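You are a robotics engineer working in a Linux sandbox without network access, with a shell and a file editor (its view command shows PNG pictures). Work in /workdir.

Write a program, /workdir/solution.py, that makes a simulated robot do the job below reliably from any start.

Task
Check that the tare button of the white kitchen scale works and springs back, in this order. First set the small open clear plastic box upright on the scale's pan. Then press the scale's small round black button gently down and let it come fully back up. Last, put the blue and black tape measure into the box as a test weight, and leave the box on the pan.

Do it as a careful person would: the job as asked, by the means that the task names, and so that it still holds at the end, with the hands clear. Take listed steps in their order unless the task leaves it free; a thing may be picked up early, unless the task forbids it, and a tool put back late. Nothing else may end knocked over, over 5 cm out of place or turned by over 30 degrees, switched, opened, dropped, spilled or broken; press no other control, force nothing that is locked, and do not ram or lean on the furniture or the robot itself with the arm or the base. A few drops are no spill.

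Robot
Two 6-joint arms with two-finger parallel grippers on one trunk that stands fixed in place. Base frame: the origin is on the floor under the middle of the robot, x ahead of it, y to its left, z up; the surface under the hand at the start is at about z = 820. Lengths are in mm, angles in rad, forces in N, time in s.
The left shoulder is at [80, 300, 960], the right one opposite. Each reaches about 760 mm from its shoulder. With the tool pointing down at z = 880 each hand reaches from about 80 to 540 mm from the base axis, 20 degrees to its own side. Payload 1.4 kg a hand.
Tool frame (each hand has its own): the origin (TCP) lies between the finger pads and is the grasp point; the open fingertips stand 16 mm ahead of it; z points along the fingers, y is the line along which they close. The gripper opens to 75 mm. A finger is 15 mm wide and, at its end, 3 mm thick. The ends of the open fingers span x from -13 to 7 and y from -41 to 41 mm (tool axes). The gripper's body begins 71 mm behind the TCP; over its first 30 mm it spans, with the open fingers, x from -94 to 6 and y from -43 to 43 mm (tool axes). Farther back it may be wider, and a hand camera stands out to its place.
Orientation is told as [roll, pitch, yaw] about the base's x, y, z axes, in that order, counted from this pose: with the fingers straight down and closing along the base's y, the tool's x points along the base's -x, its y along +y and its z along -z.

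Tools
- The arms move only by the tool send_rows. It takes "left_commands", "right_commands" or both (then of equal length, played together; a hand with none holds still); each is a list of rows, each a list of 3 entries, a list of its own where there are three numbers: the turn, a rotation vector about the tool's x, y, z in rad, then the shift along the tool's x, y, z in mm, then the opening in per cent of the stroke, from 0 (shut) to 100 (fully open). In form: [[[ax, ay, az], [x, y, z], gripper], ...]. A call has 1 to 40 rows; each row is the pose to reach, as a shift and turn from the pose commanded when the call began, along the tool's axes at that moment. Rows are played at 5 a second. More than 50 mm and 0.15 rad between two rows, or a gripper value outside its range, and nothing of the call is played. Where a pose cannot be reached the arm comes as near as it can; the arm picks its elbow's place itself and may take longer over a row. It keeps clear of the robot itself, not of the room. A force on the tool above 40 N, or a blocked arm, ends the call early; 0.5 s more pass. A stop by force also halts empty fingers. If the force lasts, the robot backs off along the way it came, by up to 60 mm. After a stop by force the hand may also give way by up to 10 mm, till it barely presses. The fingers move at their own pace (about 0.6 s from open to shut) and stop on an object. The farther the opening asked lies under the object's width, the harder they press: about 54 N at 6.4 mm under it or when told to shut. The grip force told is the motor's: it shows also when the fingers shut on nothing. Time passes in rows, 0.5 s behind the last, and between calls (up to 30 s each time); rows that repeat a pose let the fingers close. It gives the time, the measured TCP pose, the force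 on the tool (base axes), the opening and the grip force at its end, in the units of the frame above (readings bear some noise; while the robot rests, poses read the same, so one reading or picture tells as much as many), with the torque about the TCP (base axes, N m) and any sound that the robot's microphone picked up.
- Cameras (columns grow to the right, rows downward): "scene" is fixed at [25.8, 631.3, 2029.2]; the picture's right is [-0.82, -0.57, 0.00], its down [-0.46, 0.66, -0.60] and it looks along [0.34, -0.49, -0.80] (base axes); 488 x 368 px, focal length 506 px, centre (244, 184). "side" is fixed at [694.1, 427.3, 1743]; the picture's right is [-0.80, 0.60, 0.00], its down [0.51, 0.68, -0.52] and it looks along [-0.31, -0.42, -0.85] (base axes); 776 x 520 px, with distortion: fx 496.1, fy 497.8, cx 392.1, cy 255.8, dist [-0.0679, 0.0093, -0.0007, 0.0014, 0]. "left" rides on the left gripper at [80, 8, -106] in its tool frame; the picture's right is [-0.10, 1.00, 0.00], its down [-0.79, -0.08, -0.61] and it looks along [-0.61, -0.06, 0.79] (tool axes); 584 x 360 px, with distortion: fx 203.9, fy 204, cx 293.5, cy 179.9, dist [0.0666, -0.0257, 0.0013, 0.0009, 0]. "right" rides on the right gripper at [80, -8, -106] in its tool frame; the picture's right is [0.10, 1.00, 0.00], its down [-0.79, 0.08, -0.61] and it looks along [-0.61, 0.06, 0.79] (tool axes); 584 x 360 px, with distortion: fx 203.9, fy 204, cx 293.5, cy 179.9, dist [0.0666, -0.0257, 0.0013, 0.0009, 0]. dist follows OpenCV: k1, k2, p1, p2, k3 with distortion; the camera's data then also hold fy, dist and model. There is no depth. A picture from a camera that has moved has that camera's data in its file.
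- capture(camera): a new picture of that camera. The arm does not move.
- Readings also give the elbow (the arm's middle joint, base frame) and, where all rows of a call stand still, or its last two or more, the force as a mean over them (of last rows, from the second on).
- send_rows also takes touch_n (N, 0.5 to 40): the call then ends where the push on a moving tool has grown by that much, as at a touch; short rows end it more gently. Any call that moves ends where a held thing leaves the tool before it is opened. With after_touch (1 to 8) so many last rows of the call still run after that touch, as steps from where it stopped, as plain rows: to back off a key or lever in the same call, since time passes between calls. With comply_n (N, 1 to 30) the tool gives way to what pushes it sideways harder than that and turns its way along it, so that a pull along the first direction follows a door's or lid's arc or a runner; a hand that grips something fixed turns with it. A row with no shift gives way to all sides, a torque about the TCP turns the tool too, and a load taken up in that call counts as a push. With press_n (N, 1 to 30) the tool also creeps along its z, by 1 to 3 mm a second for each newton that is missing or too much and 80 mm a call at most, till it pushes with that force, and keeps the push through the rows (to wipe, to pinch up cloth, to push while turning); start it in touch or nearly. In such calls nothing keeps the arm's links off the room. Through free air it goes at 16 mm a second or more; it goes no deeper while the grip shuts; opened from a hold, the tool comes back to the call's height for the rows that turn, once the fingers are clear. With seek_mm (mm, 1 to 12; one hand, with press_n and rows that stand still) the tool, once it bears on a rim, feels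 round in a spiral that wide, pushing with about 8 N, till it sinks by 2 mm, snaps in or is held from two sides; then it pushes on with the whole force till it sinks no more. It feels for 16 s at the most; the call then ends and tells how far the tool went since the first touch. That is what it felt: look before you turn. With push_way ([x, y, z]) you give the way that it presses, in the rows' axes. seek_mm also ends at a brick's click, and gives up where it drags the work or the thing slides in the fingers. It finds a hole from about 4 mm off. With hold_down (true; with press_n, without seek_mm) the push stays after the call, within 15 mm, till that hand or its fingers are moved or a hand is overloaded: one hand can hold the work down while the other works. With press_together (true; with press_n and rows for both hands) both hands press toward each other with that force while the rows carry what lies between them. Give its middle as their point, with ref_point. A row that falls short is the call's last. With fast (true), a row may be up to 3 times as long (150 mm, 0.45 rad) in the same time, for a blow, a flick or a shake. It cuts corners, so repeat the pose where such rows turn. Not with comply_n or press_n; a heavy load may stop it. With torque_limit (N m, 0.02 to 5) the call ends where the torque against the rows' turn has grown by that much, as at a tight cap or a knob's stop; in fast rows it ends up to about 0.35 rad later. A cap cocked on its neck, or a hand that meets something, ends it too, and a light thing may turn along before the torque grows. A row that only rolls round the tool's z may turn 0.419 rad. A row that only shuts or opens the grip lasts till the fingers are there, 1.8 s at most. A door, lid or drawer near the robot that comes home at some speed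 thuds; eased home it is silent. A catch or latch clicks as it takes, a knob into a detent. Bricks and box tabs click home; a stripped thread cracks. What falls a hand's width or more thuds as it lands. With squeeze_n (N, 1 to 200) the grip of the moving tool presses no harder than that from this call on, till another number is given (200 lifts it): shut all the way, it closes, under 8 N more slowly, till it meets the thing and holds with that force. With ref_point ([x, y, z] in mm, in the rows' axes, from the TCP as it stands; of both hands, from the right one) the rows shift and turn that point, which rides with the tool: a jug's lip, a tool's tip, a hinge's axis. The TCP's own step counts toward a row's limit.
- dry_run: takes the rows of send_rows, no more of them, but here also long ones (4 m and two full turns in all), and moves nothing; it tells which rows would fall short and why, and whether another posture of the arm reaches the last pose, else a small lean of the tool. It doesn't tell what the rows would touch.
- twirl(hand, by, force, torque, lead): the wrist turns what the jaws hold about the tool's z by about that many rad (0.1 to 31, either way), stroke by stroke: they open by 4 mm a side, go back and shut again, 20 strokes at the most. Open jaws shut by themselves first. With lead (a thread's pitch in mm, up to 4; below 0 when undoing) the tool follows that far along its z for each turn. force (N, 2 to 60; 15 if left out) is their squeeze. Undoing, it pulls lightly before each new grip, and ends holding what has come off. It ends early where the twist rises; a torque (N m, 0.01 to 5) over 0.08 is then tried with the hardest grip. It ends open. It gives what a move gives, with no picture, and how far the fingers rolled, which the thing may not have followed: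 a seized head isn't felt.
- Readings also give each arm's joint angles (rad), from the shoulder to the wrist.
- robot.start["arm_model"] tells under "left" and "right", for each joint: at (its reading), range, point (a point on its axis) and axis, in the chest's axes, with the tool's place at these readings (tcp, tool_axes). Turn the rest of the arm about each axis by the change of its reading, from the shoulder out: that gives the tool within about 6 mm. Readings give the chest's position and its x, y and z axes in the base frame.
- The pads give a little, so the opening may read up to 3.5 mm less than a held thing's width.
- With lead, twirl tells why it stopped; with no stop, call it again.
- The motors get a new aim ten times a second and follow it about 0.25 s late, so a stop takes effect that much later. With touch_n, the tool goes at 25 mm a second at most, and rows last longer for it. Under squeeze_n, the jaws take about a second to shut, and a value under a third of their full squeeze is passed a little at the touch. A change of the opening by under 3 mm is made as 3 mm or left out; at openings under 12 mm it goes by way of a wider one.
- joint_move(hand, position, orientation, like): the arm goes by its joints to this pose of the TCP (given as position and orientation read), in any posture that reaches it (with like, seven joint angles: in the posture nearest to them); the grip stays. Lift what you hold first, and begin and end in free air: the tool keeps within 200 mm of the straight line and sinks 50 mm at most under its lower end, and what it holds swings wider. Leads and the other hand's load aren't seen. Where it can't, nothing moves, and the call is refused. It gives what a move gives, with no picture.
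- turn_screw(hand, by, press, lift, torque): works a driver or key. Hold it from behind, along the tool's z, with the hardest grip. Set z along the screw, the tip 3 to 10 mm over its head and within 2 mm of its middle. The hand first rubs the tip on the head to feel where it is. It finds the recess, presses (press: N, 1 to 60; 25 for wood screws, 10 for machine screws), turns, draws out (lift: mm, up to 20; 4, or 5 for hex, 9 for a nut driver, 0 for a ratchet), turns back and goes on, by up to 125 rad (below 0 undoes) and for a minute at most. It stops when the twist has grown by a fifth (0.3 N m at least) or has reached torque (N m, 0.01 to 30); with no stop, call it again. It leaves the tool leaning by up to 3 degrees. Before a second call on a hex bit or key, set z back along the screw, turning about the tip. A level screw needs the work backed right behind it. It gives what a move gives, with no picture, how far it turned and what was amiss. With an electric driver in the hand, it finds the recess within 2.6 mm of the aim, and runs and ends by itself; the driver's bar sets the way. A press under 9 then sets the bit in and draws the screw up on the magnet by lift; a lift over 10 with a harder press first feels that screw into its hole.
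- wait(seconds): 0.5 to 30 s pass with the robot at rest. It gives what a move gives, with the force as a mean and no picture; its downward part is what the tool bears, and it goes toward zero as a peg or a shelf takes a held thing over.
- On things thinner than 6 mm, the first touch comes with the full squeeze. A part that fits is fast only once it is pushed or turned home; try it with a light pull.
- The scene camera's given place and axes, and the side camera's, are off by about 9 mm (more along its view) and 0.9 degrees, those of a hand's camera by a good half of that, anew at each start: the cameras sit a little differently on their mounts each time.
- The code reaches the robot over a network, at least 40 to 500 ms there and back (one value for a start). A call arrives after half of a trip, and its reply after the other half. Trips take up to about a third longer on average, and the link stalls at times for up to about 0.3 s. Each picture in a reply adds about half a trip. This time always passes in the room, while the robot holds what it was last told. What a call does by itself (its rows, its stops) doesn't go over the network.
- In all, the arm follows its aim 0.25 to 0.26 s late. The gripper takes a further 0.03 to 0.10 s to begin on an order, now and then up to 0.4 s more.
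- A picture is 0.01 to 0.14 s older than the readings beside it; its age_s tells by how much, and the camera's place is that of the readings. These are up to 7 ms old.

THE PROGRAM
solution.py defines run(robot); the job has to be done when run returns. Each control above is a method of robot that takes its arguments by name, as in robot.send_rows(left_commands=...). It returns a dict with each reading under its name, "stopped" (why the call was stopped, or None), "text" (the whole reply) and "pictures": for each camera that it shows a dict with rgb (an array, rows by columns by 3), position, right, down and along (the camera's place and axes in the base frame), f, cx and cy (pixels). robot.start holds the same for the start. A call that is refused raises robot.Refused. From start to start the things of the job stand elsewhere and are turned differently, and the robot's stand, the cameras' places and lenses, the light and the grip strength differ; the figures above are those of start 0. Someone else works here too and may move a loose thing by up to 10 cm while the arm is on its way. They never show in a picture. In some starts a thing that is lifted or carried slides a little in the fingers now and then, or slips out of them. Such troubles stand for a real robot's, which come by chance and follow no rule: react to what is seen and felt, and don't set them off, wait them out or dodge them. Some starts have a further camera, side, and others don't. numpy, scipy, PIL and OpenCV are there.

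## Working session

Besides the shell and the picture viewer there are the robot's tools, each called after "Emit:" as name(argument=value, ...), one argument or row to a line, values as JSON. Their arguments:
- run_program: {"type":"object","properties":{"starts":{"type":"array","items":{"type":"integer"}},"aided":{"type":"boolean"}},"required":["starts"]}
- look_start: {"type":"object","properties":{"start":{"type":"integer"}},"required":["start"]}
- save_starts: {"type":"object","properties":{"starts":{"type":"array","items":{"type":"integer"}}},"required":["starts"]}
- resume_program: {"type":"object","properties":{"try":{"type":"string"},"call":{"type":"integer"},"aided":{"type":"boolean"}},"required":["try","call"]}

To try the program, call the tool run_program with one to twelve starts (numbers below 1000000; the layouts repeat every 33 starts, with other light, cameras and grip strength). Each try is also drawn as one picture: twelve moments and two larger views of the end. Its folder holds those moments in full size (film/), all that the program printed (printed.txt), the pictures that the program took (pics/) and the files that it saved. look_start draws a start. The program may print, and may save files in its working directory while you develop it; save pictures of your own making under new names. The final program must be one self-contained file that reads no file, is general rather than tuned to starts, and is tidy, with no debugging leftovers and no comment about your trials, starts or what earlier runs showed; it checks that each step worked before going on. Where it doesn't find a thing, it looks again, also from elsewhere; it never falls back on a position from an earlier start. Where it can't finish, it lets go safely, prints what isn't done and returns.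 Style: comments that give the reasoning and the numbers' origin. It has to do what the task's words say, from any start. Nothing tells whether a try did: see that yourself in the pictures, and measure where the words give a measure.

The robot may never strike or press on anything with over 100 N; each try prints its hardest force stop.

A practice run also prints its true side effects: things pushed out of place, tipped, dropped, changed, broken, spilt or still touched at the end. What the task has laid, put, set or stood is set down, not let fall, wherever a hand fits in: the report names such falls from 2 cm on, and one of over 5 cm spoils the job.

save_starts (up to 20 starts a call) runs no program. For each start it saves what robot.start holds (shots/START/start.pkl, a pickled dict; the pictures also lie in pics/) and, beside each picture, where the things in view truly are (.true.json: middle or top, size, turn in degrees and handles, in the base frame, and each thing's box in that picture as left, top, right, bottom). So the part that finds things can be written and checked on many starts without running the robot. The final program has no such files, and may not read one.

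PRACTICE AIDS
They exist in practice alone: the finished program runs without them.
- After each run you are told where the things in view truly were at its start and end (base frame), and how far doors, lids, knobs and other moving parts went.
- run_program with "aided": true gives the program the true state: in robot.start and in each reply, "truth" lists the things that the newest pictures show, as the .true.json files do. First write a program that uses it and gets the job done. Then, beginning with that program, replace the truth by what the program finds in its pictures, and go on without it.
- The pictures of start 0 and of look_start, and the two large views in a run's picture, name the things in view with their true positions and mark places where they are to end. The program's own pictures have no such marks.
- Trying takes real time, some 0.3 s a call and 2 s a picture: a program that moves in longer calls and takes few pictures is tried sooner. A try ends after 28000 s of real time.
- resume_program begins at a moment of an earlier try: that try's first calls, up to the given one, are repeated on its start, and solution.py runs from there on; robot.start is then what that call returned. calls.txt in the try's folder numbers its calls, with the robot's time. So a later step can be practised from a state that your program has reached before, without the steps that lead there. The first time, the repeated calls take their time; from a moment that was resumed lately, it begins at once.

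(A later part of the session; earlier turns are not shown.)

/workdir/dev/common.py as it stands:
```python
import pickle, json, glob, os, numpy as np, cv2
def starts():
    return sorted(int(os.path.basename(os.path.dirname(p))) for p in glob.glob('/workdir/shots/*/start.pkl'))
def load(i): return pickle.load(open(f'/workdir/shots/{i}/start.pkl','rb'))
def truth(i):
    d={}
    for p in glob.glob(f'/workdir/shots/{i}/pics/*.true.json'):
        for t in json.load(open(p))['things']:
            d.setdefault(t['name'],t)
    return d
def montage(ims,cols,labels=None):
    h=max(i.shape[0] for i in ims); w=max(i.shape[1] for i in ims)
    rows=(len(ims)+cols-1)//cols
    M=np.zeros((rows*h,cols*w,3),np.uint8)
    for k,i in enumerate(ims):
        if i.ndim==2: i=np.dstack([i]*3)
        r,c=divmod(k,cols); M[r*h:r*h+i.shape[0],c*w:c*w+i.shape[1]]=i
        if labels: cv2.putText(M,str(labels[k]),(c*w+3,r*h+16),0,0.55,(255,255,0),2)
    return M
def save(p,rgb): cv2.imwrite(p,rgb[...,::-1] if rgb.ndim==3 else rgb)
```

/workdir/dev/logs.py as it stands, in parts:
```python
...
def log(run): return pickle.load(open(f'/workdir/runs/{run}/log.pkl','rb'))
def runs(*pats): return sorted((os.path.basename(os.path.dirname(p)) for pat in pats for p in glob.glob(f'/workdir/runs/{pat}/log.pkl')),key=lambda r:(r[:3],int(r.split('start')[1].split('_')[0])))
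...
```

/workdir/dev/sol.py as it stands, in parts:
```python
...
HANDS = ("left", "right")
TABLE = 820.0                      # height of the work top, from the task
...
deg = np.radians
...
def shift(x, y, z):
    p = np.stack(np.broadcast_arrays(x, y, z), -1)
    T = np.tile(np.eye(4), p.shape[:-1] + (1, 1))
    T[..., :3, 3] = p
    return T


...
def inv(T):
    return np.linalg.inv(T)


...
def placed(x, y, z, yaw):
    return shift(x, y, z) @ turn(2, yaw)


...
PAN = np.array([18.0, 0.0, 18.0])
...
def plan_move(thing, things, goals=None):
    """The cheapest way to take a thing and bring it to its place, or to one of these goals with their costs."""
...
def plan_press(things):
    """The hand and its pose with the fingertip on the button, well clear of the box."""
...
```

Emit:
run_program(
  starts=[428,59403,59417,59424,351,46226],
  aided=true,
)

```text
start 428: the program ran to its end; ended at 467 s after 189 calls; force stops 0; side effects: none; picture: runs/032_start428/film.png
truly, at the start (base frame, mm): small lidded box middle [607.0, -395.0, 850.0], turned -175.0 degrees; kitchen scale pan top [618.0, -82.0, 838.0], turned -90.0 degrees; kitchen scale tare button middle [514.0, -137.0, 839.0], slid to -0.0 (shut 0.0, open 2.0); tape measure middle [575.0, 124.0, 853.0], turned 1.0 degrees; marker pen middle [570.0, 348.0, 829.0], turned 90.0 degrees; kitchen scale middle [600.0, -82.0, 829.0], turned -90.0 degrees; thread cone middle [845.0, 265.0, 879.0], turned 90.0 degrees
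truly, at the end (base frame, mm): small lidded box middle [620.0, -83.0, 868.0], turned 159.0 degrees; kitchen scale pan top [618.0, -82.0, 838.0], turned -90.0 degrees; kitchen scale tare button middle [514.0, -137.0, 839.0], slid to -0.0 (shut 0.0, open 2.0); tape measure middle [607.0, -75.0, 875.0], turned -20.0 degrees; marker pen middle [570.0, 348.0, 829.0], turned 90.0 degrees
truly, parts that move: kitchen scale tare button slides from 0 (shut) to 2 (open) mm: -0 at the start, -0 to 2 on the way, -0 at the end; top packing chest drawer slides from 0 (shut) to 368 (open) mm: 0 at the start, 0 to 0 on the way, 0 at the end; desk lamp switch slides from 0 (shut) to 2 (open) mm: -0 at the start, -0 to -0 on the way, -0 at the end; right packing chest door turns from 0 (shut) to 108 (open) degrees: 0 at the start, 0 to 0 on the way, 0 at the end
Looking again, because the box seems to have been moved.
The tare button sprang back, and the display shows zero.
Done: the box is on the pan, tared, with the tape measure in it.

start 59403: the program ran to its end; ended at 477 s after 147 calls; force stops 0; side effects: none; picture: runs/032_start59403/film.png
truly, at the start (base frame, mm): small lidded box middle [636.0, -291.0, 850.0], turned 102.0 degrees; kitchen scale pan top [690.0, 20.0, 838.0], turned -90.0 degrees; kitchen scale tare button middle [586.0, -35.0, 839.0], slid to -0.0 (shut 0.0, open 2.0); tape measure middle [659.0, 264.0, 853.0], turned -146.0 degrees; marker pen middle [642.0, 450.0, 829.0], turned 90.0 degrees; kitchen scale middle [672.0, 20.0, 829.0], turned -90.0 degrees; top packing chest drawer middle [635.0, -50.0, 644.0], slid to 0.0 (shut 0.0, open 368.0); thread cone middle [845.0, 265.0, 879.0], turned 90.0 degrees
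truly, at the end (base frame, mm): small lidded box middle [636.0, -291.0, 850.0], turned 102.0 degrees; kitchen scale pan top [690.0, 20.0, 838.0], turned -90.0 degrees; kitchen scale tare button middle [586.0, -35.0, 839.0], slid to -0.0 (shut 0.0, open 2.0); tape measure middle [659.0, 264.0, 853.0], turned -146.0 degrees
truly, parts that move: kitchen scale tare button slides from 0 (shut) to 2 (open) mm: -0 at the start, -0 to -0 on the way, -0 at the end; top packing chest drawer slides from 0 (shut) to 368 (open) mm: 0 at the start, 0 to 0 on the way, 0 at the end; desk lamp switch slides from 0 (shut) to 2 (open) mm: -0 at the start, -0 to -0 on the way, -0 at the end
Looking again, because no hand can bring the box to its place.
Looking again, because no hand can bring the box to its place.
Looking again, because no hand can bring the box to its place.
Looking again, because no hand can bring the box to its place.
Looking again, because no hand can bring the box to its place.
Looking again, because no hand can bring the box to its place.
Looking again, because no hand can bring the box to its place.
Looking again, because no hand can bring the box to its place.
Looking again, because no hand can bring the box to its place.
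Looking again, because no hand can bring the box to its place.
Not finished, because too many attempts have failed: the box is not on the pan; the button has not been pressed; the tape measure is not in the box.

start 59417: the program ran to its end; ended at 464 s after 199 calls; force stops 0; side effects: none; picture: runs/032_start59417/film.png
truly, at the start (base frame, mm): small lidded box middle [659.0, -429.0, 850.0], turned -38.0 degrees; kitchen scale pan top [618.0, -149.0, 838.0], turned -90.0 degrees; kitchen scale tare button middle [514.0, -204.0, 839.0], slid to -0.0 (shut 0.0, open 2.0); tape measure middle [641.0, 38.0, 853.0], turned 61.0 degrees; marker pen middle [570.0, 281.0, 829.0], turned 90.0 degrees
truly, at the end (base frame, mm): small lidded box middle [614.0, -150.0, 868.0], turned 21.0 degrees; kitchen scale pan top [618.0, -149.0, 838.0], turned -90.0 degrees; kitchen scale tare button middle [514.0, -204.0, 839.0], slid to -0.0 (shut 0.0, open 2.0); tape measure middle [616.0, -150.0, 875.0], turned 19.0 degrees; marker pen middle [570.0, 281.0, 829.0], turned 90.0 degrees
truly, parts that move: kitchen scale tare button slides from 0 (shut) to 2 (open) mm: -0 at the start, -0 to 2 on the way, -0 at the end; top packing chest drawer slides from 0 (shut) to 368 (open) mm: 0 at the start, 0 to 0 on the way, 0 at the end; desk lamp switch slides from 0 (shut) to 2 (open) mm: -0 at the start, -0 to -0 on the way, -0 at the end
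Looking again, because the box seems to have been moved.
The tare button sprang back, and the display shows zero.
Done: the box is on the pan, tared, with the tape measure in it.

start 59424: the program ran to its end; ended at 512 s after 252 calls; force stops 0; side effects: none; picture: runs/032_start59424/film.png
truly, at the start (base frame, mm): small lidded box middle [424.0, -174.0, 850.0], turned 105.0 degrees; kitchen scale pan top [555.0, 20.0, 838.0], turned -90.0 degrees; kitchen scale tare button middle [451.0, -35.0, 839.0], slid to -0.0 (shut 0.0, open 2.0); tape measure middle [630.0, 205.0, 853.0], turned 42.0 degrees; marker pen middle [507.0, 450.0, 829.0], turned 90.0 degrees; kitchen scale middle [537.0, 20.0, 829.0], turned -90.0 degrees; thread cone middle [745.0, 265.0, 879.0], turned 90.0 degrees; top packing chest drawer middle [535.0, -50.0, 644.0], slid to 0.0 (shut 0.0, open 368.0); thread cone middle [770.0, 370.0, 879.0], turned 90.0 degrees; thread cone middle [745.0, 455.0, 879.0], turned 90.0 degrees; glass storage jar middle [767.0, -180.0, 886.0], turned 90.0 degrees; lid middle [767.0, -180.0, 954.0], turned 90.0 degrees; thread cone middle [770.0, 180.0, 879.0], turned 90.0 degrees; desk lamp cord middle [779.0, -427.0, 848.0]; wide funnel middle [727.0, -20.0, 857.0], turned 90.0 degrees; desk lamp plug middle [838.0, -380.0, 980.0], turned -90.0 degrees
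truly, at the end (base frame, mm): small lidded box middle [557.0, 22.0, 868.0], turned -178.0 degrees; kitchen scale pan top [555.0, 20.0, 838.0], turned -90.0 degrees; kitchen scale tare button middle [451.0, -35.0, 839.0], slid to -0.0 (shut 0.0, open 2.0); tape measure middle [559.0, 19.0, 875.0], turned 2.0 degrees; marker pen middle [507.0, 450.0, 829.0], turned 90.0 degrees
truly, parts that move: kitchen scale tare button slides from 0 (shut) to 2 (open) mm: -0 at the start, -0 to 2 on the way, -0 at the end; top packing chest drawer slides from 0 (shut) to 368 (open) mm: 0 at the start, 0 to 0 on the way, 0 at the end
The tare button sprang back, and the display shows zero.
Looking again, because the box seems to have been moved.
Done: the box is on the pan, tared, with the tape measure in it.

start 351: the program ran to its end; ended at 648 s after 229 calls; force stops 0; side effects: none; picture: runs/032_start351/film.png
truly, at the start (base frame, mm): small lidded box middle [551.0, -328.0, 850.0], turned 172.0 degrees; kitchen scale pan top [568.0, -134.0, 838.0], turned -90.0 degrees; kitchen scale tare button middle [464.0, -189.0, 839.0], slid to -0.0 (shut 0.0, open 2.0); tape measure middle [537.0, 4.0, 853.0], turned 60.0 degrees; marker pen middle [520.0, 296.0, 829.0], turned 90.0 degrees; thread cone middle [795.0, 215.0, 879.0], turned 90.0 degrees; thread cone middle [795.0, 405.0, 879.0], turned 90.0 degrees; thread cone middle [820.0, 320.0, 879.0], turned 90.0 degrees
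truly, at the end (base frame, mm): small lidded box middle [567.0, -134.0, 868.0], turned -140.0 degrees; kitchen scale pan top [568.0, -134.0, 838.0], turned -90.0 degrees; kitchen scale tare button middle [464.0, -189.0, 839.0], slid to -0.0 (shut 0.0, open 2.0); tape measure middle [537.0, 4.0, 853.0], turned 60.0 degrees; marker pen middle [520.0, 296.0, 829.0], turned 90.0 degrees
truly, parts that move: kitchen scale tare button slides from 0 (shut) to 2 (open) mm: -0 at the start, -0 to -0 on the way, -0 at the end; top packing chest drawer slides from 0 (shut) to 368 (open) mm: 0 at the start, 0 to 0 on the way, 0 at the end
Looking again, because the box seems to have been moved.
Looking again, because the scale is not where it was.
Looking again, because the scale is not where it was.
Looking again, because the scale is not where it was.
Looking again, because the scale is not where it was.
Looking again, because the scale is not where it was.
Looking again, because the scale is not where it was.
Looking again, because the scale is not where it was.
Looking again, because the scale is not where it was.
Not finished, because too many attempts have failed: the button has not been pressed; the tape measure is not in the box.

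start 46226: the program ran to its end; ended at 613 s after 308 calls; force stops 0; side effects: none; picture: runs/032_start46226/film.png
truly, at the start (base frame, mm): small lidded box middle [563.0, -213.0, 850.0], turned 55.0 degrees; kitchen scale pan top [618.0, -6.0, 838.0], turned -90.0 degrees; kitchen scale tare button middle [514.0, -61.0, 839.0], slid to -0.0 (shut 0.0, open 2.0); tape measure middle [501.0, 151.0, 853.0], turned 175.0 degrees; marker pen middle [570.0, 424.0, 829.0], turned 90.0 degrees; kitchen scale middle [600.0, -6.0, 829.0], turned -90.0 degrees; glass storage jar middle [830.0, -206.0, 886.0], turned 90.0 degrees; thread cone middle [845.0, 315.0, 879.0], turned 90.0 degrees; lid middle [830.0, -206.0, 954.0], turned 90.0 degrees
truly, at the end (base frame, mm): small lidded box middle [617.0, -1.0, 868.0], turned -10.0 degrees; kitchen scale pan top [618.0, -6.0, 838.0], turned -90.0 degrees; kitchen scale tare button middle [514.0, -61.0, 839.0], slid to -0.0 (shut 0.0, open 2.0); tape measure middle [619.0, -6.0, 875.0], turned 170.0 degrees; marker pen middle [570.0, 424.0, 829.0], turned 90.0 degrees
truly, parts that move: kitchen scale tare button slides from 0 (shut) to 2 (open) mm: -0 at the start, -0 to 2 on the way, -0 at the end; top packing chest drawer slides from 0 (shut) to 368 (open) mm: 0 at the start, 0 to 0 on the way, 0 at the end
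The tare button sprang back, and the display shows zero.
Looking again, because the box seems to have been moved.
The tare button sprang back, and the display shows zero.
Done: the box is on the pan, tared, with the tape measure in it.
```

```bash
cd /workdir/dev && export OMP_NUM_THREADS=1; grep -v "watch\|\] lower" ../runs/032_start59403/notes.txt | cut -c1-170 | head -5; echo; grep -v "watch\|\] lower\|check" ../runs/032_start46226/notes.txt | cut -c1-170; cat > p1.py <<'EOF'
from logs import *
for run in runs('*start59403','01*start3','01*start36','019_start201'):
    L=log(run); print(run,L['scales'][-1][:2,3],[np.degrees(L['error'][h][6:]) for h in HANDS])
def th(dx,dy=0):
    d=shift(dx,dy,0)
    return {'scale':d@placed(672,20,TABLE,0),'box':d@placed(636,-291,TABLE,deg(102)),'tape':d@placed(659,264,TABLE,deg(-146))}
for dx in (-10,0,10,20,30,40):
    t=th(dx); t0=time.time(); p=plan_move('box',t); s='dx %d box %.1f'%(dx,p.cost)
    if p.goal is not None:
        s+=' goal %s tilt %.0f'%((inv(t['scale'])@p.goal)[:2,3]-PAN[:2],np.degrees(np.arccos(-(p.goal@p.held)[2,2]))); t['box']=p.goal
        s+=' press %.1f tape %.1f'%(plan_press(t).cost,plan_move('tape',t).cost)
    print(s,'%.1fs'%(time.time()-t0))
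EOF
python p1.py
```

```text
[7 t16 v1] survey [] 
[0 t0 v0] calibrate [] scale [672.8  42.9 838. ] yaw 2 lean 0 true [672.  20. 829.] yaw -90.0 tilt 0
[47 t131 v20] inspect ['box'] True [ 644.8 -273.   850.5] yaw 104 lean 0 true [ 636. -291.  850.] yaw 102.0 tilt 0
[51 t152 v22] inspect ['tape'] True [648.7 289.3 853. ] yaw 37 lean 0 true [659. 264. 853.] yaw -146.0 tilt 1
[56 t178 v24] move ['box'] RAISED Setback('no hand can bring the box to its place')

[0 t0 v0] calibrate [] scale [602.6   4.2 838. ] yaw 1 lean 0 true [600.  -6. 829.] yaw -90.0 tilt 0
[36 t89 v16] inspect ['box'] True [ 567.6 -204.5  850.5] yaw 57 lean 0 true [ 563. -213.  850.] yaw 55.0 tilt 0
[40 t107 v18] inspect ['tape'] True [496.6 160.9 853. ] yaw -2 lean 0 true [501. 151. 853.] yaw 175.0 tilt 1
[45 t135 v20] take ['box'] cost 2.9 right tilt 46 lead 0 width 5.8 off [ 1.  -0.9 -1.3]
[79 t185 v36] set_down [] True
[45 t135 v20] move ['box'] [622.2   4.8 868.7] yaw -9 lean 0 goal [620.6   4.5 868.5] yaw -9 lean 0
[88 t203 v36] inspect ['box'] True [624.9  -0.2 868.5] yaw 171 lean 0 true [624. -10. 868.] yaw -11.0 tilt 0
[100 t226 v42] push ['right'] True
[92 t213 v38] press [] None
[116 t252 v43] take ['tape'] cost 1.4 left tilt 55 lead 0 width 31.7 off [ 0.6 -0.1 -1.8]
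[163 t314 v66] set_down [] True
[148 t295 v59] put_back [] None
[116 t252 v43] move ['tape'] RAISED Setback('the box seems to have been moved')
[174 t334 v66] inspect ['box'] True [582.3   1.  868.5] yaw 165 lean 0 true [581. -11. 868.] yaw -16.0 tilt 0
[179 t352 v68] inspect ['tape'] True [486.2 164.8 853. ] yaw -1 lean 0 true [491. 155. 853.] yaw 176.0 tilt 0
[184 t372 v70] take ['box'] cost 2.1 left tilt 46 lead 0 width 5.0 off [-0.5 -0.1 -1.9]
[208 t408 v81] set_down [] True
[184 t372 v70] move ['box'] [615.1   7.4 870.4] yaw 171 lean 2 goal [620.6   4.5 868.5] yaw 171 lean 0
[220 t431 v81] inspect ['box'] True [618.    8.  868.5] yaw 172 lean 0 true [617.  -1. 868.] yaw -10.0 tilt 0
[235 t468 v87] push ['right'] True
[225 t450 v83] press [] None
[254 t498 v88] take ['tape'] cost 1.4 left tilt 55 lead 0 width 31.7 off [ 1.1  0.4 -0.1]
[286 t542 v104] set_down [] True
[254 t498 v88] move ['tape'] [620.    6.  875.4] yaw -8 lean 1 goal [618.   8. 875.] yaw -8 lean 0
[297 t565 v104] inspect ['box'] True [618.4   9.1 868.5] yaw 172 lean 0 true [617.  -1. 868.] yaw -10.0 tilt 0
[302 t583 v106] inspect ['tape'] True [621.8   5.3 875. ] yaw 171 lean 0 true [619.  -6. 875.] yaw 170.0 tilt 1
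012_start36 [671.7  38.2] [array([-1.6,  0.5, -0.7,  3.6,  1. , -0.2]), array([ 1.1, -0.2,  0.3, -1.8, -1.2,  2.2])]
019_start201 [670.4  41.4] [array([-1.9,  0.3, -0. ,  3.1,  0.9, -0.5]), array([ 1.6, -0.1,  0.2, -1.9, -1.1,  1.5])]
032_start59403 [672.8  42.9] [array([-2. ,  0.1,  0.1,  2.9,  1. ,  0.4]), array([ 1.4,  0.4, -0.5, -1.8, -1.4,  0.6])]
dx -10 box 5.8 goal [0. 0.] tilt 56 press 0.4 tape 2.5 0.7s
dx 0 box 7.1 goal [-10.   0.] tilt 56 press 0.5 tape 2.5 0.6s
dx 10 box 9.5 goal [-10. -10.] tilt 56 press 0.6 tape 3.3 0.6s
dx 20 box inf 0.5s
dx 30 box inf 0.5s
dx 40 box inf 0.5s
```

```bash
cd /workdir/dev; ls; wc -l parts/*.py; cat build.sh; cat parts/10_base.py parts/30_scale.py
```

```text
aided.py
build.sh
cache3.py
common.py
data.py
e1.py
e10.py
e2.py
e3.py
e4.py
e5.py
e6.py
e7.py
e8.py
e9.py
ex.npy
ex1.py
f1.py
f2.py
fall_012.pkl
fall_014.pkl
fall_015.pkl
fall_017.pkl
fall_cache.py
fallen.py
g1.py
g10.py
g11.py
g12.py
g2.py
g3.py
g3t.txt
g4.py
g5.py
g6.py
g7.py
g8.py
g9.py
gl1.py
gl2.py
gl2.txt
gl3.py
gl3.txt
kin.py
lens.py
log.py
logs.py
m0.png
m1.png
m2.png
m3.png
moved.py
mv.py
nn.py
nopress.py
norm_a.pkl
norm_b.pkl
norm_c.pkl
norm_cache.py
o1
o2
p1.py
parts
parts_v1
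parts_v2
parts_v3
parts_v4
r1.py
r2.npy
r2.py
r3.py
r4.py
r4.txt
r5.py
r5h.txt
s0.png
s1.png
s2.png
s5.png
sol.py
sol_old.py
solution_v2.py
solution_v4.py
t1.py
t10.py
t11.py
t12.py
t13.py
t14.py
t15.py
t2.py
t3.py
t4.py
t5.py
t6.py
t7.py
t8.py
t9.py
trouble.py
trouble2.py
tube.py
v1.py
v2.py
v3.py
v4.py
v5.py
views.pkl
vis0.py
z.png
z2.png
  177 parts/10_base.py
  221 parts/20_shapes.py
  194 parts/30_scale.py
   98 parts/40_things.py
  227 parts/45_seeing.py
  244 parts/50_plans.py
  156 parts/60_rig.py
   56 parts/65_load.py
  332 parts/70_job.py
 1705 total
#!/bin/sh
cd /workdir/dev
cat parts/*.py > sol.py
if [ "$1" != "none" ]; then cp sol.py ../solution.py; for f in "$@"; do cat $f >> ../solution.py; done; fi
"""Checks the tare button of a kitchen scale: box onto the pan, button pressed, tape measure into the box.

The hands are first calibrated on pictures of the scale. From then on the
program looks at what stands where, does what is due next, and looks again, so
a thing that was moved or has slipped is just one more state to go on from.

Lengths are in mm, angles in rad and forces in N.
"""
import collections
import contextlib
import itertools

import cv2
import numpy as np
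from scipy.optimize import least_squares
from scipy.spatial.transform import Rotation

HANDS = ("left", "right")
TABLE = 820.0                      # height of the work top, from the task
STROKE = 75.0                      # opening of a gripper at 100 per cent
UP = np.array([0.0, 0.0, 1.0])
DOWN = np.diag([-1.0, 1.0, -1.0])  # tool axes at roll = pitch = yaw = 0
deg = np.radians


class Setback(Exception):
    """This attempt at a step has failed; the text says how."""


class GiveUp(Exception):
    """The job cannot be finished; the text says why."""


# ---------------------------------------------------------------- poses
# A pose is a 4 x 4 matrix in mm. Most helpers take whole arrays of them, so
# that thousands of candidates can be judged at once.

def turn(axis, angle):
    """Turn about axis 0, 1 or 2."""
    angle = np.asarray(angle, float)
    i, j = (axis + 1) % 3, (axis + 2) % 3
    T = np.tile(np.eye(4), angle.shape + (1, 1))
    T[..., i, i] = T[..., j, j] = np.cos(angle)
    T[..., j, i] = np.sin(angle)
    T[..., i, j] = -np.sin(angle)
    return T


def shift(x, y, z):
    p = np.stack(np.broadcast_arrays(x, y, z), -1)
    T = np.tile(np.eye(4), p.shape[:-1] + (1, 1))
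    T[..., :3, 3] = p
    return T


def pose(R, p):
    T = np.eye(4)
    T[:3, :3], T[:3, 3] = R, p
    return T


def nudge(x):
    """Pose of six numbers: a shift, then a rotation vector."""
    return pose(Rotation.from_rotvec(x[3:]).as_matrix(), x[:3])


def six(T):
    """Inverse of nudge."""
    return np.concatenate([T[..., :3, 3], Rotation.from_matrix(T[..., :3, :3]).as_rotvec()], -1)


def inv(T):
    return np.linalg.inv(T)


def apply(T, points):
    return points @ np.swapaxes(T[..., :3, :3], -1, -2) + T[..., None, :3, 3]


def placed(x, y, z, yaw):
    return shift(x, y, z) @ turn(2, yaw)


def yaw_of(T):
    return np.arctan2(T[..., 1, 0], T[..., 0, 0])


def lean_of(T):
    """Angle between a pose's z axis and the vertical."""
    return np.arccos(np.clip(T[..., 2, 2], -1, 1))


def apart(A, B):
    return np.linalg.norm(A[..., :3, 3] - B[..., :3, 3], axis=-1)


def wrap(angle, period=2 * np.pi):
    return (angle + period / 2) % period - period / 2


def pointing(tilt, side=0.0):
    """Tool turned from straight down: tips ahead (+x) by tilt, then sideways."""
    return turn(0, side) @ turn(1, -np.asarray(tilt)) @ pose(DOWN, 0)


def grid(*axes):
    """Every combination of the given values, as one flat array for each axis."""
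    return [a.ravel() for a in np.meshgrid(*axes, indexing="ij")]


def between(A, B, share):
    """Poses on the straight way from A to B."""
    step = six(inv(A) @ B)
    return np.array([A @ nudge(step * s) for s in share])


# ---------------------------------------------------------------- arms
# Link lengths and joint ranges are those of robot.start["arm_model"], brought
# to the upright zero posture. The left arm mirrors the right one.

SIDE = {"left": -1, "right": 1}
UPPER_ARM, FOREARM, FOREARM_BEND = 264.0, np.hypot(245, 60), np.arctan2(60, 245)
WRIST_LINK = 74.0
WRIST_TO_TCP = np.array([44.0, 0.0, 166.3])
JOINT_LOW = np.array([-2.58, -1.53, 0.04, -1.53, 0.04, -2.05])
JOINT_HIGH = np.array([3.01, 2.05, 3.05, 1.53, 3.10, 2.05])


def shoulder(hand):
    """Where the arm's upright first axis passes the shoulder's height."""
    return np.array([60.0, -300.0 * SIDE[hand], 960.0])


def chain(hand, q):
    """Frames of shoulder, elbow, forearm's end, wrist and tool at joint angles q."""
    s = SIDE[hand]
    top = shift(*shoulder(hand)) @ turn(2, s * q[..., 0]) @ shift(20.0, 0, 0)
    elbow = top @ turn(1, q[..., 1]) @ shift(0, 0, UPPER_ARM)
    fore = elbow @ turn(1, q[..., 2]) @ shift(-60.0, 0, 245.0)
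    wrist = fore @ turn(1, q[..., 3]) @ shift(0, 0, WRIST_LINK)
    tool = wrist @ turn(0, s * (q[..., 4] - np.pi / 2)) @ turn(2, s * q[..., 5]) @ shift(*WRIST_TO_TCP)
    return top, elbow, fore, wrist, tool


def forward(hand, q):
    return chain(hand, q)[-1]


def inverse(hand, T):
    """Joint angles (elbow up) for tool poses. Beyond reach the elbow comes out straight."""
    s = SIDE[hand]
    wrist = T[..., :3, 3] - T[..., :3, :3] @ WRIST_TO_TCP - shoulder(hand)
    swing = np.arctan2(wrist[..., 1], wrist[..., 0])
    M = turn(2, -swing) @ T
    pitch = np.arctan2(M[..., 0, 2], M[..., 2, 2]) % (2 * np.pi)
    out = np.hypot(wrist[..., 0], wrist[..., 1]) - 20 - WRIST_LINK * np.sin(pitch)
    up = wrist[..., 2] - WRIST_LINK * np.cos(pitch)
    bend = np.arccos(np.clip((out ** 2 + up ** 2 - UPPER_ARM ** 2 - FOREARM ** 2)
                             / (2 * UPPER_ARM * FOREARM), -1, 1))
    q2 = np.arctan2(out, up) - np.arctan2(FOREARM * np.sin(bend), UPPER_ARM + FOREARM * np.cos(bend))
    q3 = bend + FOREARM_BEND
    return np.stack([s * swing, q2, q3, pitch - q2 - q3,
                     np.pi / 2 - s * np.arcsin(np.clip(M[..., 1, 2], -1, 1)),
                     s * np.arctan2(M[..., 1, 0], M[..., 1, 1])], -1)


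def joint_room(q):
    """Least angle left to a joint's end or to a stretched elbow; below 0 is out of reach."""
    room = np.minimum(q - JOINT_LOW, JOINT_HIGH - q).min(-1)
    return np.minimum(room, q[..., 2] - FOREARM_BEND - 0.2)


def read_pose(reply, hand):
    R = Rotation.from_euler("xyz", reply[hand + "_orientation"]).as_matrix() @ DOWN
    return pose(R, reply[hand + "_position"])


# ---------------------------------------------------------------- the scale
# Measured from level views of the scale: a white top of 220 x 170 with a
# bevelled edge, the display and the 18 mm button at its near (-x) end, and the
# pan, 140 x 146, behind them.

SCALE_HALF = (110.0, 85.0, 21.0)
PAN = np.array([18.0, 0.0, 18.0])
BUTTON = np.array([-86.0, -55.0, 21.0])  # middle of its top
DISPLAY = np.array([-86.0, 0.0, 18.0])
SCALE_RIM = ring(*SCALE_HALF, 16.8, 6)
BUTTON_RIM = ring(8.7, 8.7, 8.7, 19.7, 4, BUTTON[:2])
DISPLAY_RIM = ring(12, 30, 0, DISPLAY[2], 5, DISPLAY[:2])
WORK_AREA = (330, 830, -600, 600)  # what the hands can get at on the top


def scale_edges(eye):
    """Edges of the scale seen from eye; their normals point to the brighter side."""
    top, button = SCALE_RIM.copy(), BUTTON_RIM.copy()
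    # On the sides that face the camera, the outline is the foot of the white
    # side band, and the foot of the button.
    for rim, foot in ((top, 13.5), (button, 18.0)):
        rim[((eye - rim[:, :3]) * rim[:, 3:]).sum(1) > 0, 2] = foot
    top[:, 3:] *= -1
    return np.vstack([top, button, DISPLAY_RIM])


def brighter(view, at, normal, blur=1.5):
    """How clearly the picture gets brighter along the normal, up to 1."""
    slope = sample(view.slope(blur), at)
    across = (slope * normal).sum(-1)
    along = np.abs((slope * normal[..., ::-1] * [1, -1]).sum(-1))
    return np.clip((across - along) / 4, -0.3, 1)


def shows_button(view, camera):
    """Whether there is a dark spot in the button's place. Glare that washes out the display leaves that."""
    at = view.pixels(apply(inv(camera), BUTTON + np.array([5.5, 17.0])[:, None, None] * CIRCLE))
    spot, round_it = sample(view.grey, at)
    # The button is glossy, and a highlight may cover most of it.
    return sample(view.free, at).min() > 0.99 and spot.min() < 0.75 * np.median(round_it)


def fit_to_scale(view, camera, window):
    """Fits the camera's pose in the scale's frame to the scale's edges, from a guess.

    Gives the pose, its covariance and the share of all edge points that agree,
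    or None if the scale is not there.
    """
    soft, guess = cv2.GaussianBlur(view.grey, (0, 0), 0.7), camera
    for reach in [w for w in (12, 8, 5, 3, 2, 2) if w <= window]:
        model = scale_edges(camera[:3, 3])
        at, normal = view.edges(inv(camera), model)
        offsets = np.arange(-reach - 0.5, reach + 0.6, 0.25)
        line = at[:, None] + offsets[:, None] * normal[:, None]
        profile = sample(soft, line)
        rise = (profile[:, 4:] - profile[:, :-4]) * (sample(view.free, line[:, 2:-2]) > 0.99)
        peak = rise.argmax(1)
        ok = (rise.max(1) > 3) & (peak > 0) & (peak < rise.shape[1] - 1) & (sample(view.free, at) > 0.99)
        if ok.sum() < 40:
            return None
        seen, normal, points = (at + offsets[2:-2][peak, None] * normal)[ok], normal[ok], model[ok, :3]

        def misfit(x):
            now = camera @ nudge(x)
            return np.r_[((view.pixels(apply(inv(now), points)) - seen) * normal).sum(1),
                         six(inv(guess) @ now) / [40, 40, 40, 0.1, 0.1, 0.1]]

        result = least_squares(misfit, np.zeros(6), loss="cauchy", f_scale=max(0.4, reach / 4),
                               x_scale=[1, 1, 1, 0.003, 0.003, 0.003], max_nfev=12)
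        camera = camera @ nudge(result.x)
    agree = np.zeros(len(model), bool)
    agree[ok] = np.abs(result.fun[:-6]) < 0.8
    visible = sample(view.free, at) > 0.99
    marks = np.arange(len(model)) >= len(SCALE_RIM)
    # Any white oblong has the outline; button and display tell that it is the scale, and which way round.
    marked = agree.sum() >= 0.7 * visible.sum() and agree[marks].sum() >= max(10, 0.4 * visible[marks].sum())
    glaring = agree[~marks].sum() >= 0.85 * len(SCALE_RIM) and shows_button(view, camera)
    if not (marked or glaring):
        return None
    return camera, np.linalg.inv(result.jac.T @ result.jac) * 0.3 ** 2, agree.mean()


def best_fit(fits):
    return max((f for f in fits if f), key=lambda f: f[2], default=None)


def search_scale(view, area=WORK_AREA):
    """The fit of a camera to the scale, wherever that stands."""
    model = scale_edges(np.array([0, 0, 1000]))[::2]
    model[:, 2] = 17
    guesses = sweep([view], model, brighter, area, 4, deg(np.arange(0, 360, 5)))
    return best_fit(fit_to_scale(view, inv(S) @ view.T, 5) for S in guesses[:3])


def match_scale(view, scale, doubt):
    """The fit of a camera to the scale, when the camera's direction may be off by doubt."""
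    camera = inv(scale) @ view.T
    steps = np.linspace(-doubt, doubt, 2 * int(doubt / deg(0.6)) + 1)
    a, b, c = grid(steps, steps, np.array([-0.5, 0, 0.5]) * doubt)
    cameras = camera @ turn(0, a) @ turn(1, b) @ turn(2, c)
    score = brighter(view, *view.edges(inv(cameras), scale_edges(camera[:3, 3])[::2]), blur=2.5).sum(1)
    fits = []
    for _ in range(3):
        k = score.argmax()
        fits.append(fit_to_scale(view, cameras[k], 12))
        score[np.hypot(a - a[k], b - b[k]) < deg(1.5)] = -np.inf
    return best_fit(fits)


def standing_scale(view, fit):
    """The scale's pose on the top by one fit, which tells its direction better than its distance."""
    seen, eye = view.T @ inv(fit[0]), view.T[:3, 3]
    ray = seen[:3, 3] - eye
    return placed(*(eye + ray * (TABLE - eye[2]) / ray[2]), yaw_of(seen))


def same_place(A, B, tolerance):
    return apart(A, B) < tolerance and abs(wrap(yaw_of(A) - yaw_of(B))) < deg(4)


def shows_zero(view, camera):
    """Whether the display has one digit only: "0 g" is 30 mm wide, and each further digit adds 11."""
    across = np.arange(-27, 27, 0.5)
    strip = block(DISPLAY[0] + np.arange(-3, 4), across, DISPLAY[2:]).reshape(7, -1, 3)
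    grey = sample(view.grey, view.pixels(apply(inv(camera), strip))).min(0)
    ink = across[grey < (grey.min() + np.percentile(grey, 80)) / 2]
    return len(ink) > 0 and 22 < np.ptp(ink) < 36


# ---------------------------------------------------------------- calibration
# The hands truly lie some degrees from where they are read. One offset for each
# joint and a shift of the hand's camera on its mount explain that to about a
# millimetre, so these are fitted to pictures of the scale, whose shape is known.

JOINT_DOUBT = deg([1.2, 1.5, 1.5, 2.0, 2.5, 3.0])
HAND_CAMERA_DOUBT = np.array([5, 5, 9, *deg([0.4] * 3)])    # the task's figures
FIXED_CAMERA_DOUBT = np.array([9, 9, 15, *deg([0.8] * 3)])
PLAY = np.array([1.2, 1.2, 1.2, *deg([0.25] * 3)])          # backlash: differs from pose to pose


class Calibration:
    def __init__(self, nominal):
        """nominal: each camera's given pose, in its tool's frame if it rides on a hand."""
        self.nominal = nominal
        self.error = {name: np.zeros(12 if name in HANDS else 6) for name in nominal}
        self.scales = []  # one pose for each place at which the scale has stood
        self.fits = []

    def offsets(self, hand):
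        return self.error[hand][6:]

    def mount(self, name):
        return self.nominal[name] @ nudge(self.error[name][:6])

    def camera(self, view):
        if view.name not in HANDS:
            return self.mount(view.name)
        return forward(view.name, view.joints + self.offsets(view.name)) @ self.mount(view.name)

    def views(self, name):
        return [view for view, *_ in self.fits if view.name == name]

    def dazzled(self, name):
        """Whether the pan comes out as a blank white in this camera's pictures."""
        return np.median([sample(view.grey, view.pixels(apply(back, PAN[None])))
                          for view, _, back, _ in self.fits if view.name == name]) > 240

    def add(self, view, fit, moved=False):
        camera, covariance, _ = fit
        if view.name in HANDS:
            covariance = covariance + np.diag(PLAY ** 2)
        if moved or not self.scales:
            self.scales.append(view.T @ inv(camera))
        self.fits.append((view, len(self.scales) - 1, inv(camera), inv(np.linalg.cholesky(covariance))))
        self.solve()

    def solve(self):
        names = list(self.error)
        doubt = np.concatenate([np.r_[HAND_CAMERA_DOUBT, JOINT_DOUBT] if n in HANDS else FIXED_CAMERA_DOUBT
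                                for n in names])
        cuts = np.cumsum([len(self.error[n]) for n in names])[:-1]

        def misfit(x):
            errors, places = x[:len(doubt)], x[len(doubt):].reshape(-1, 3)
            self.error = dict(zip(names, np.split(errors * doubt, cuts)))
            self.scales = [placed(a, b, TABLE, yaw / 100) for a, b, yaw in places]
            return np.concatenate([weight @ six(back @ inv(self.scales[k]) @ self.camera(view))
                                   for view, k, back, weight in self.fits] + [errors])

        start = np.concatenate([np.concatenate(list(self.error.values())) / doubt]
                               + [[*S[:2, 3], 100 * yaw_of(S)] for S in self.scales])
        misfit(least_squares(misfit, start, loss="soft_l1", f_scale=2.5, max_nfev=25).x)
```

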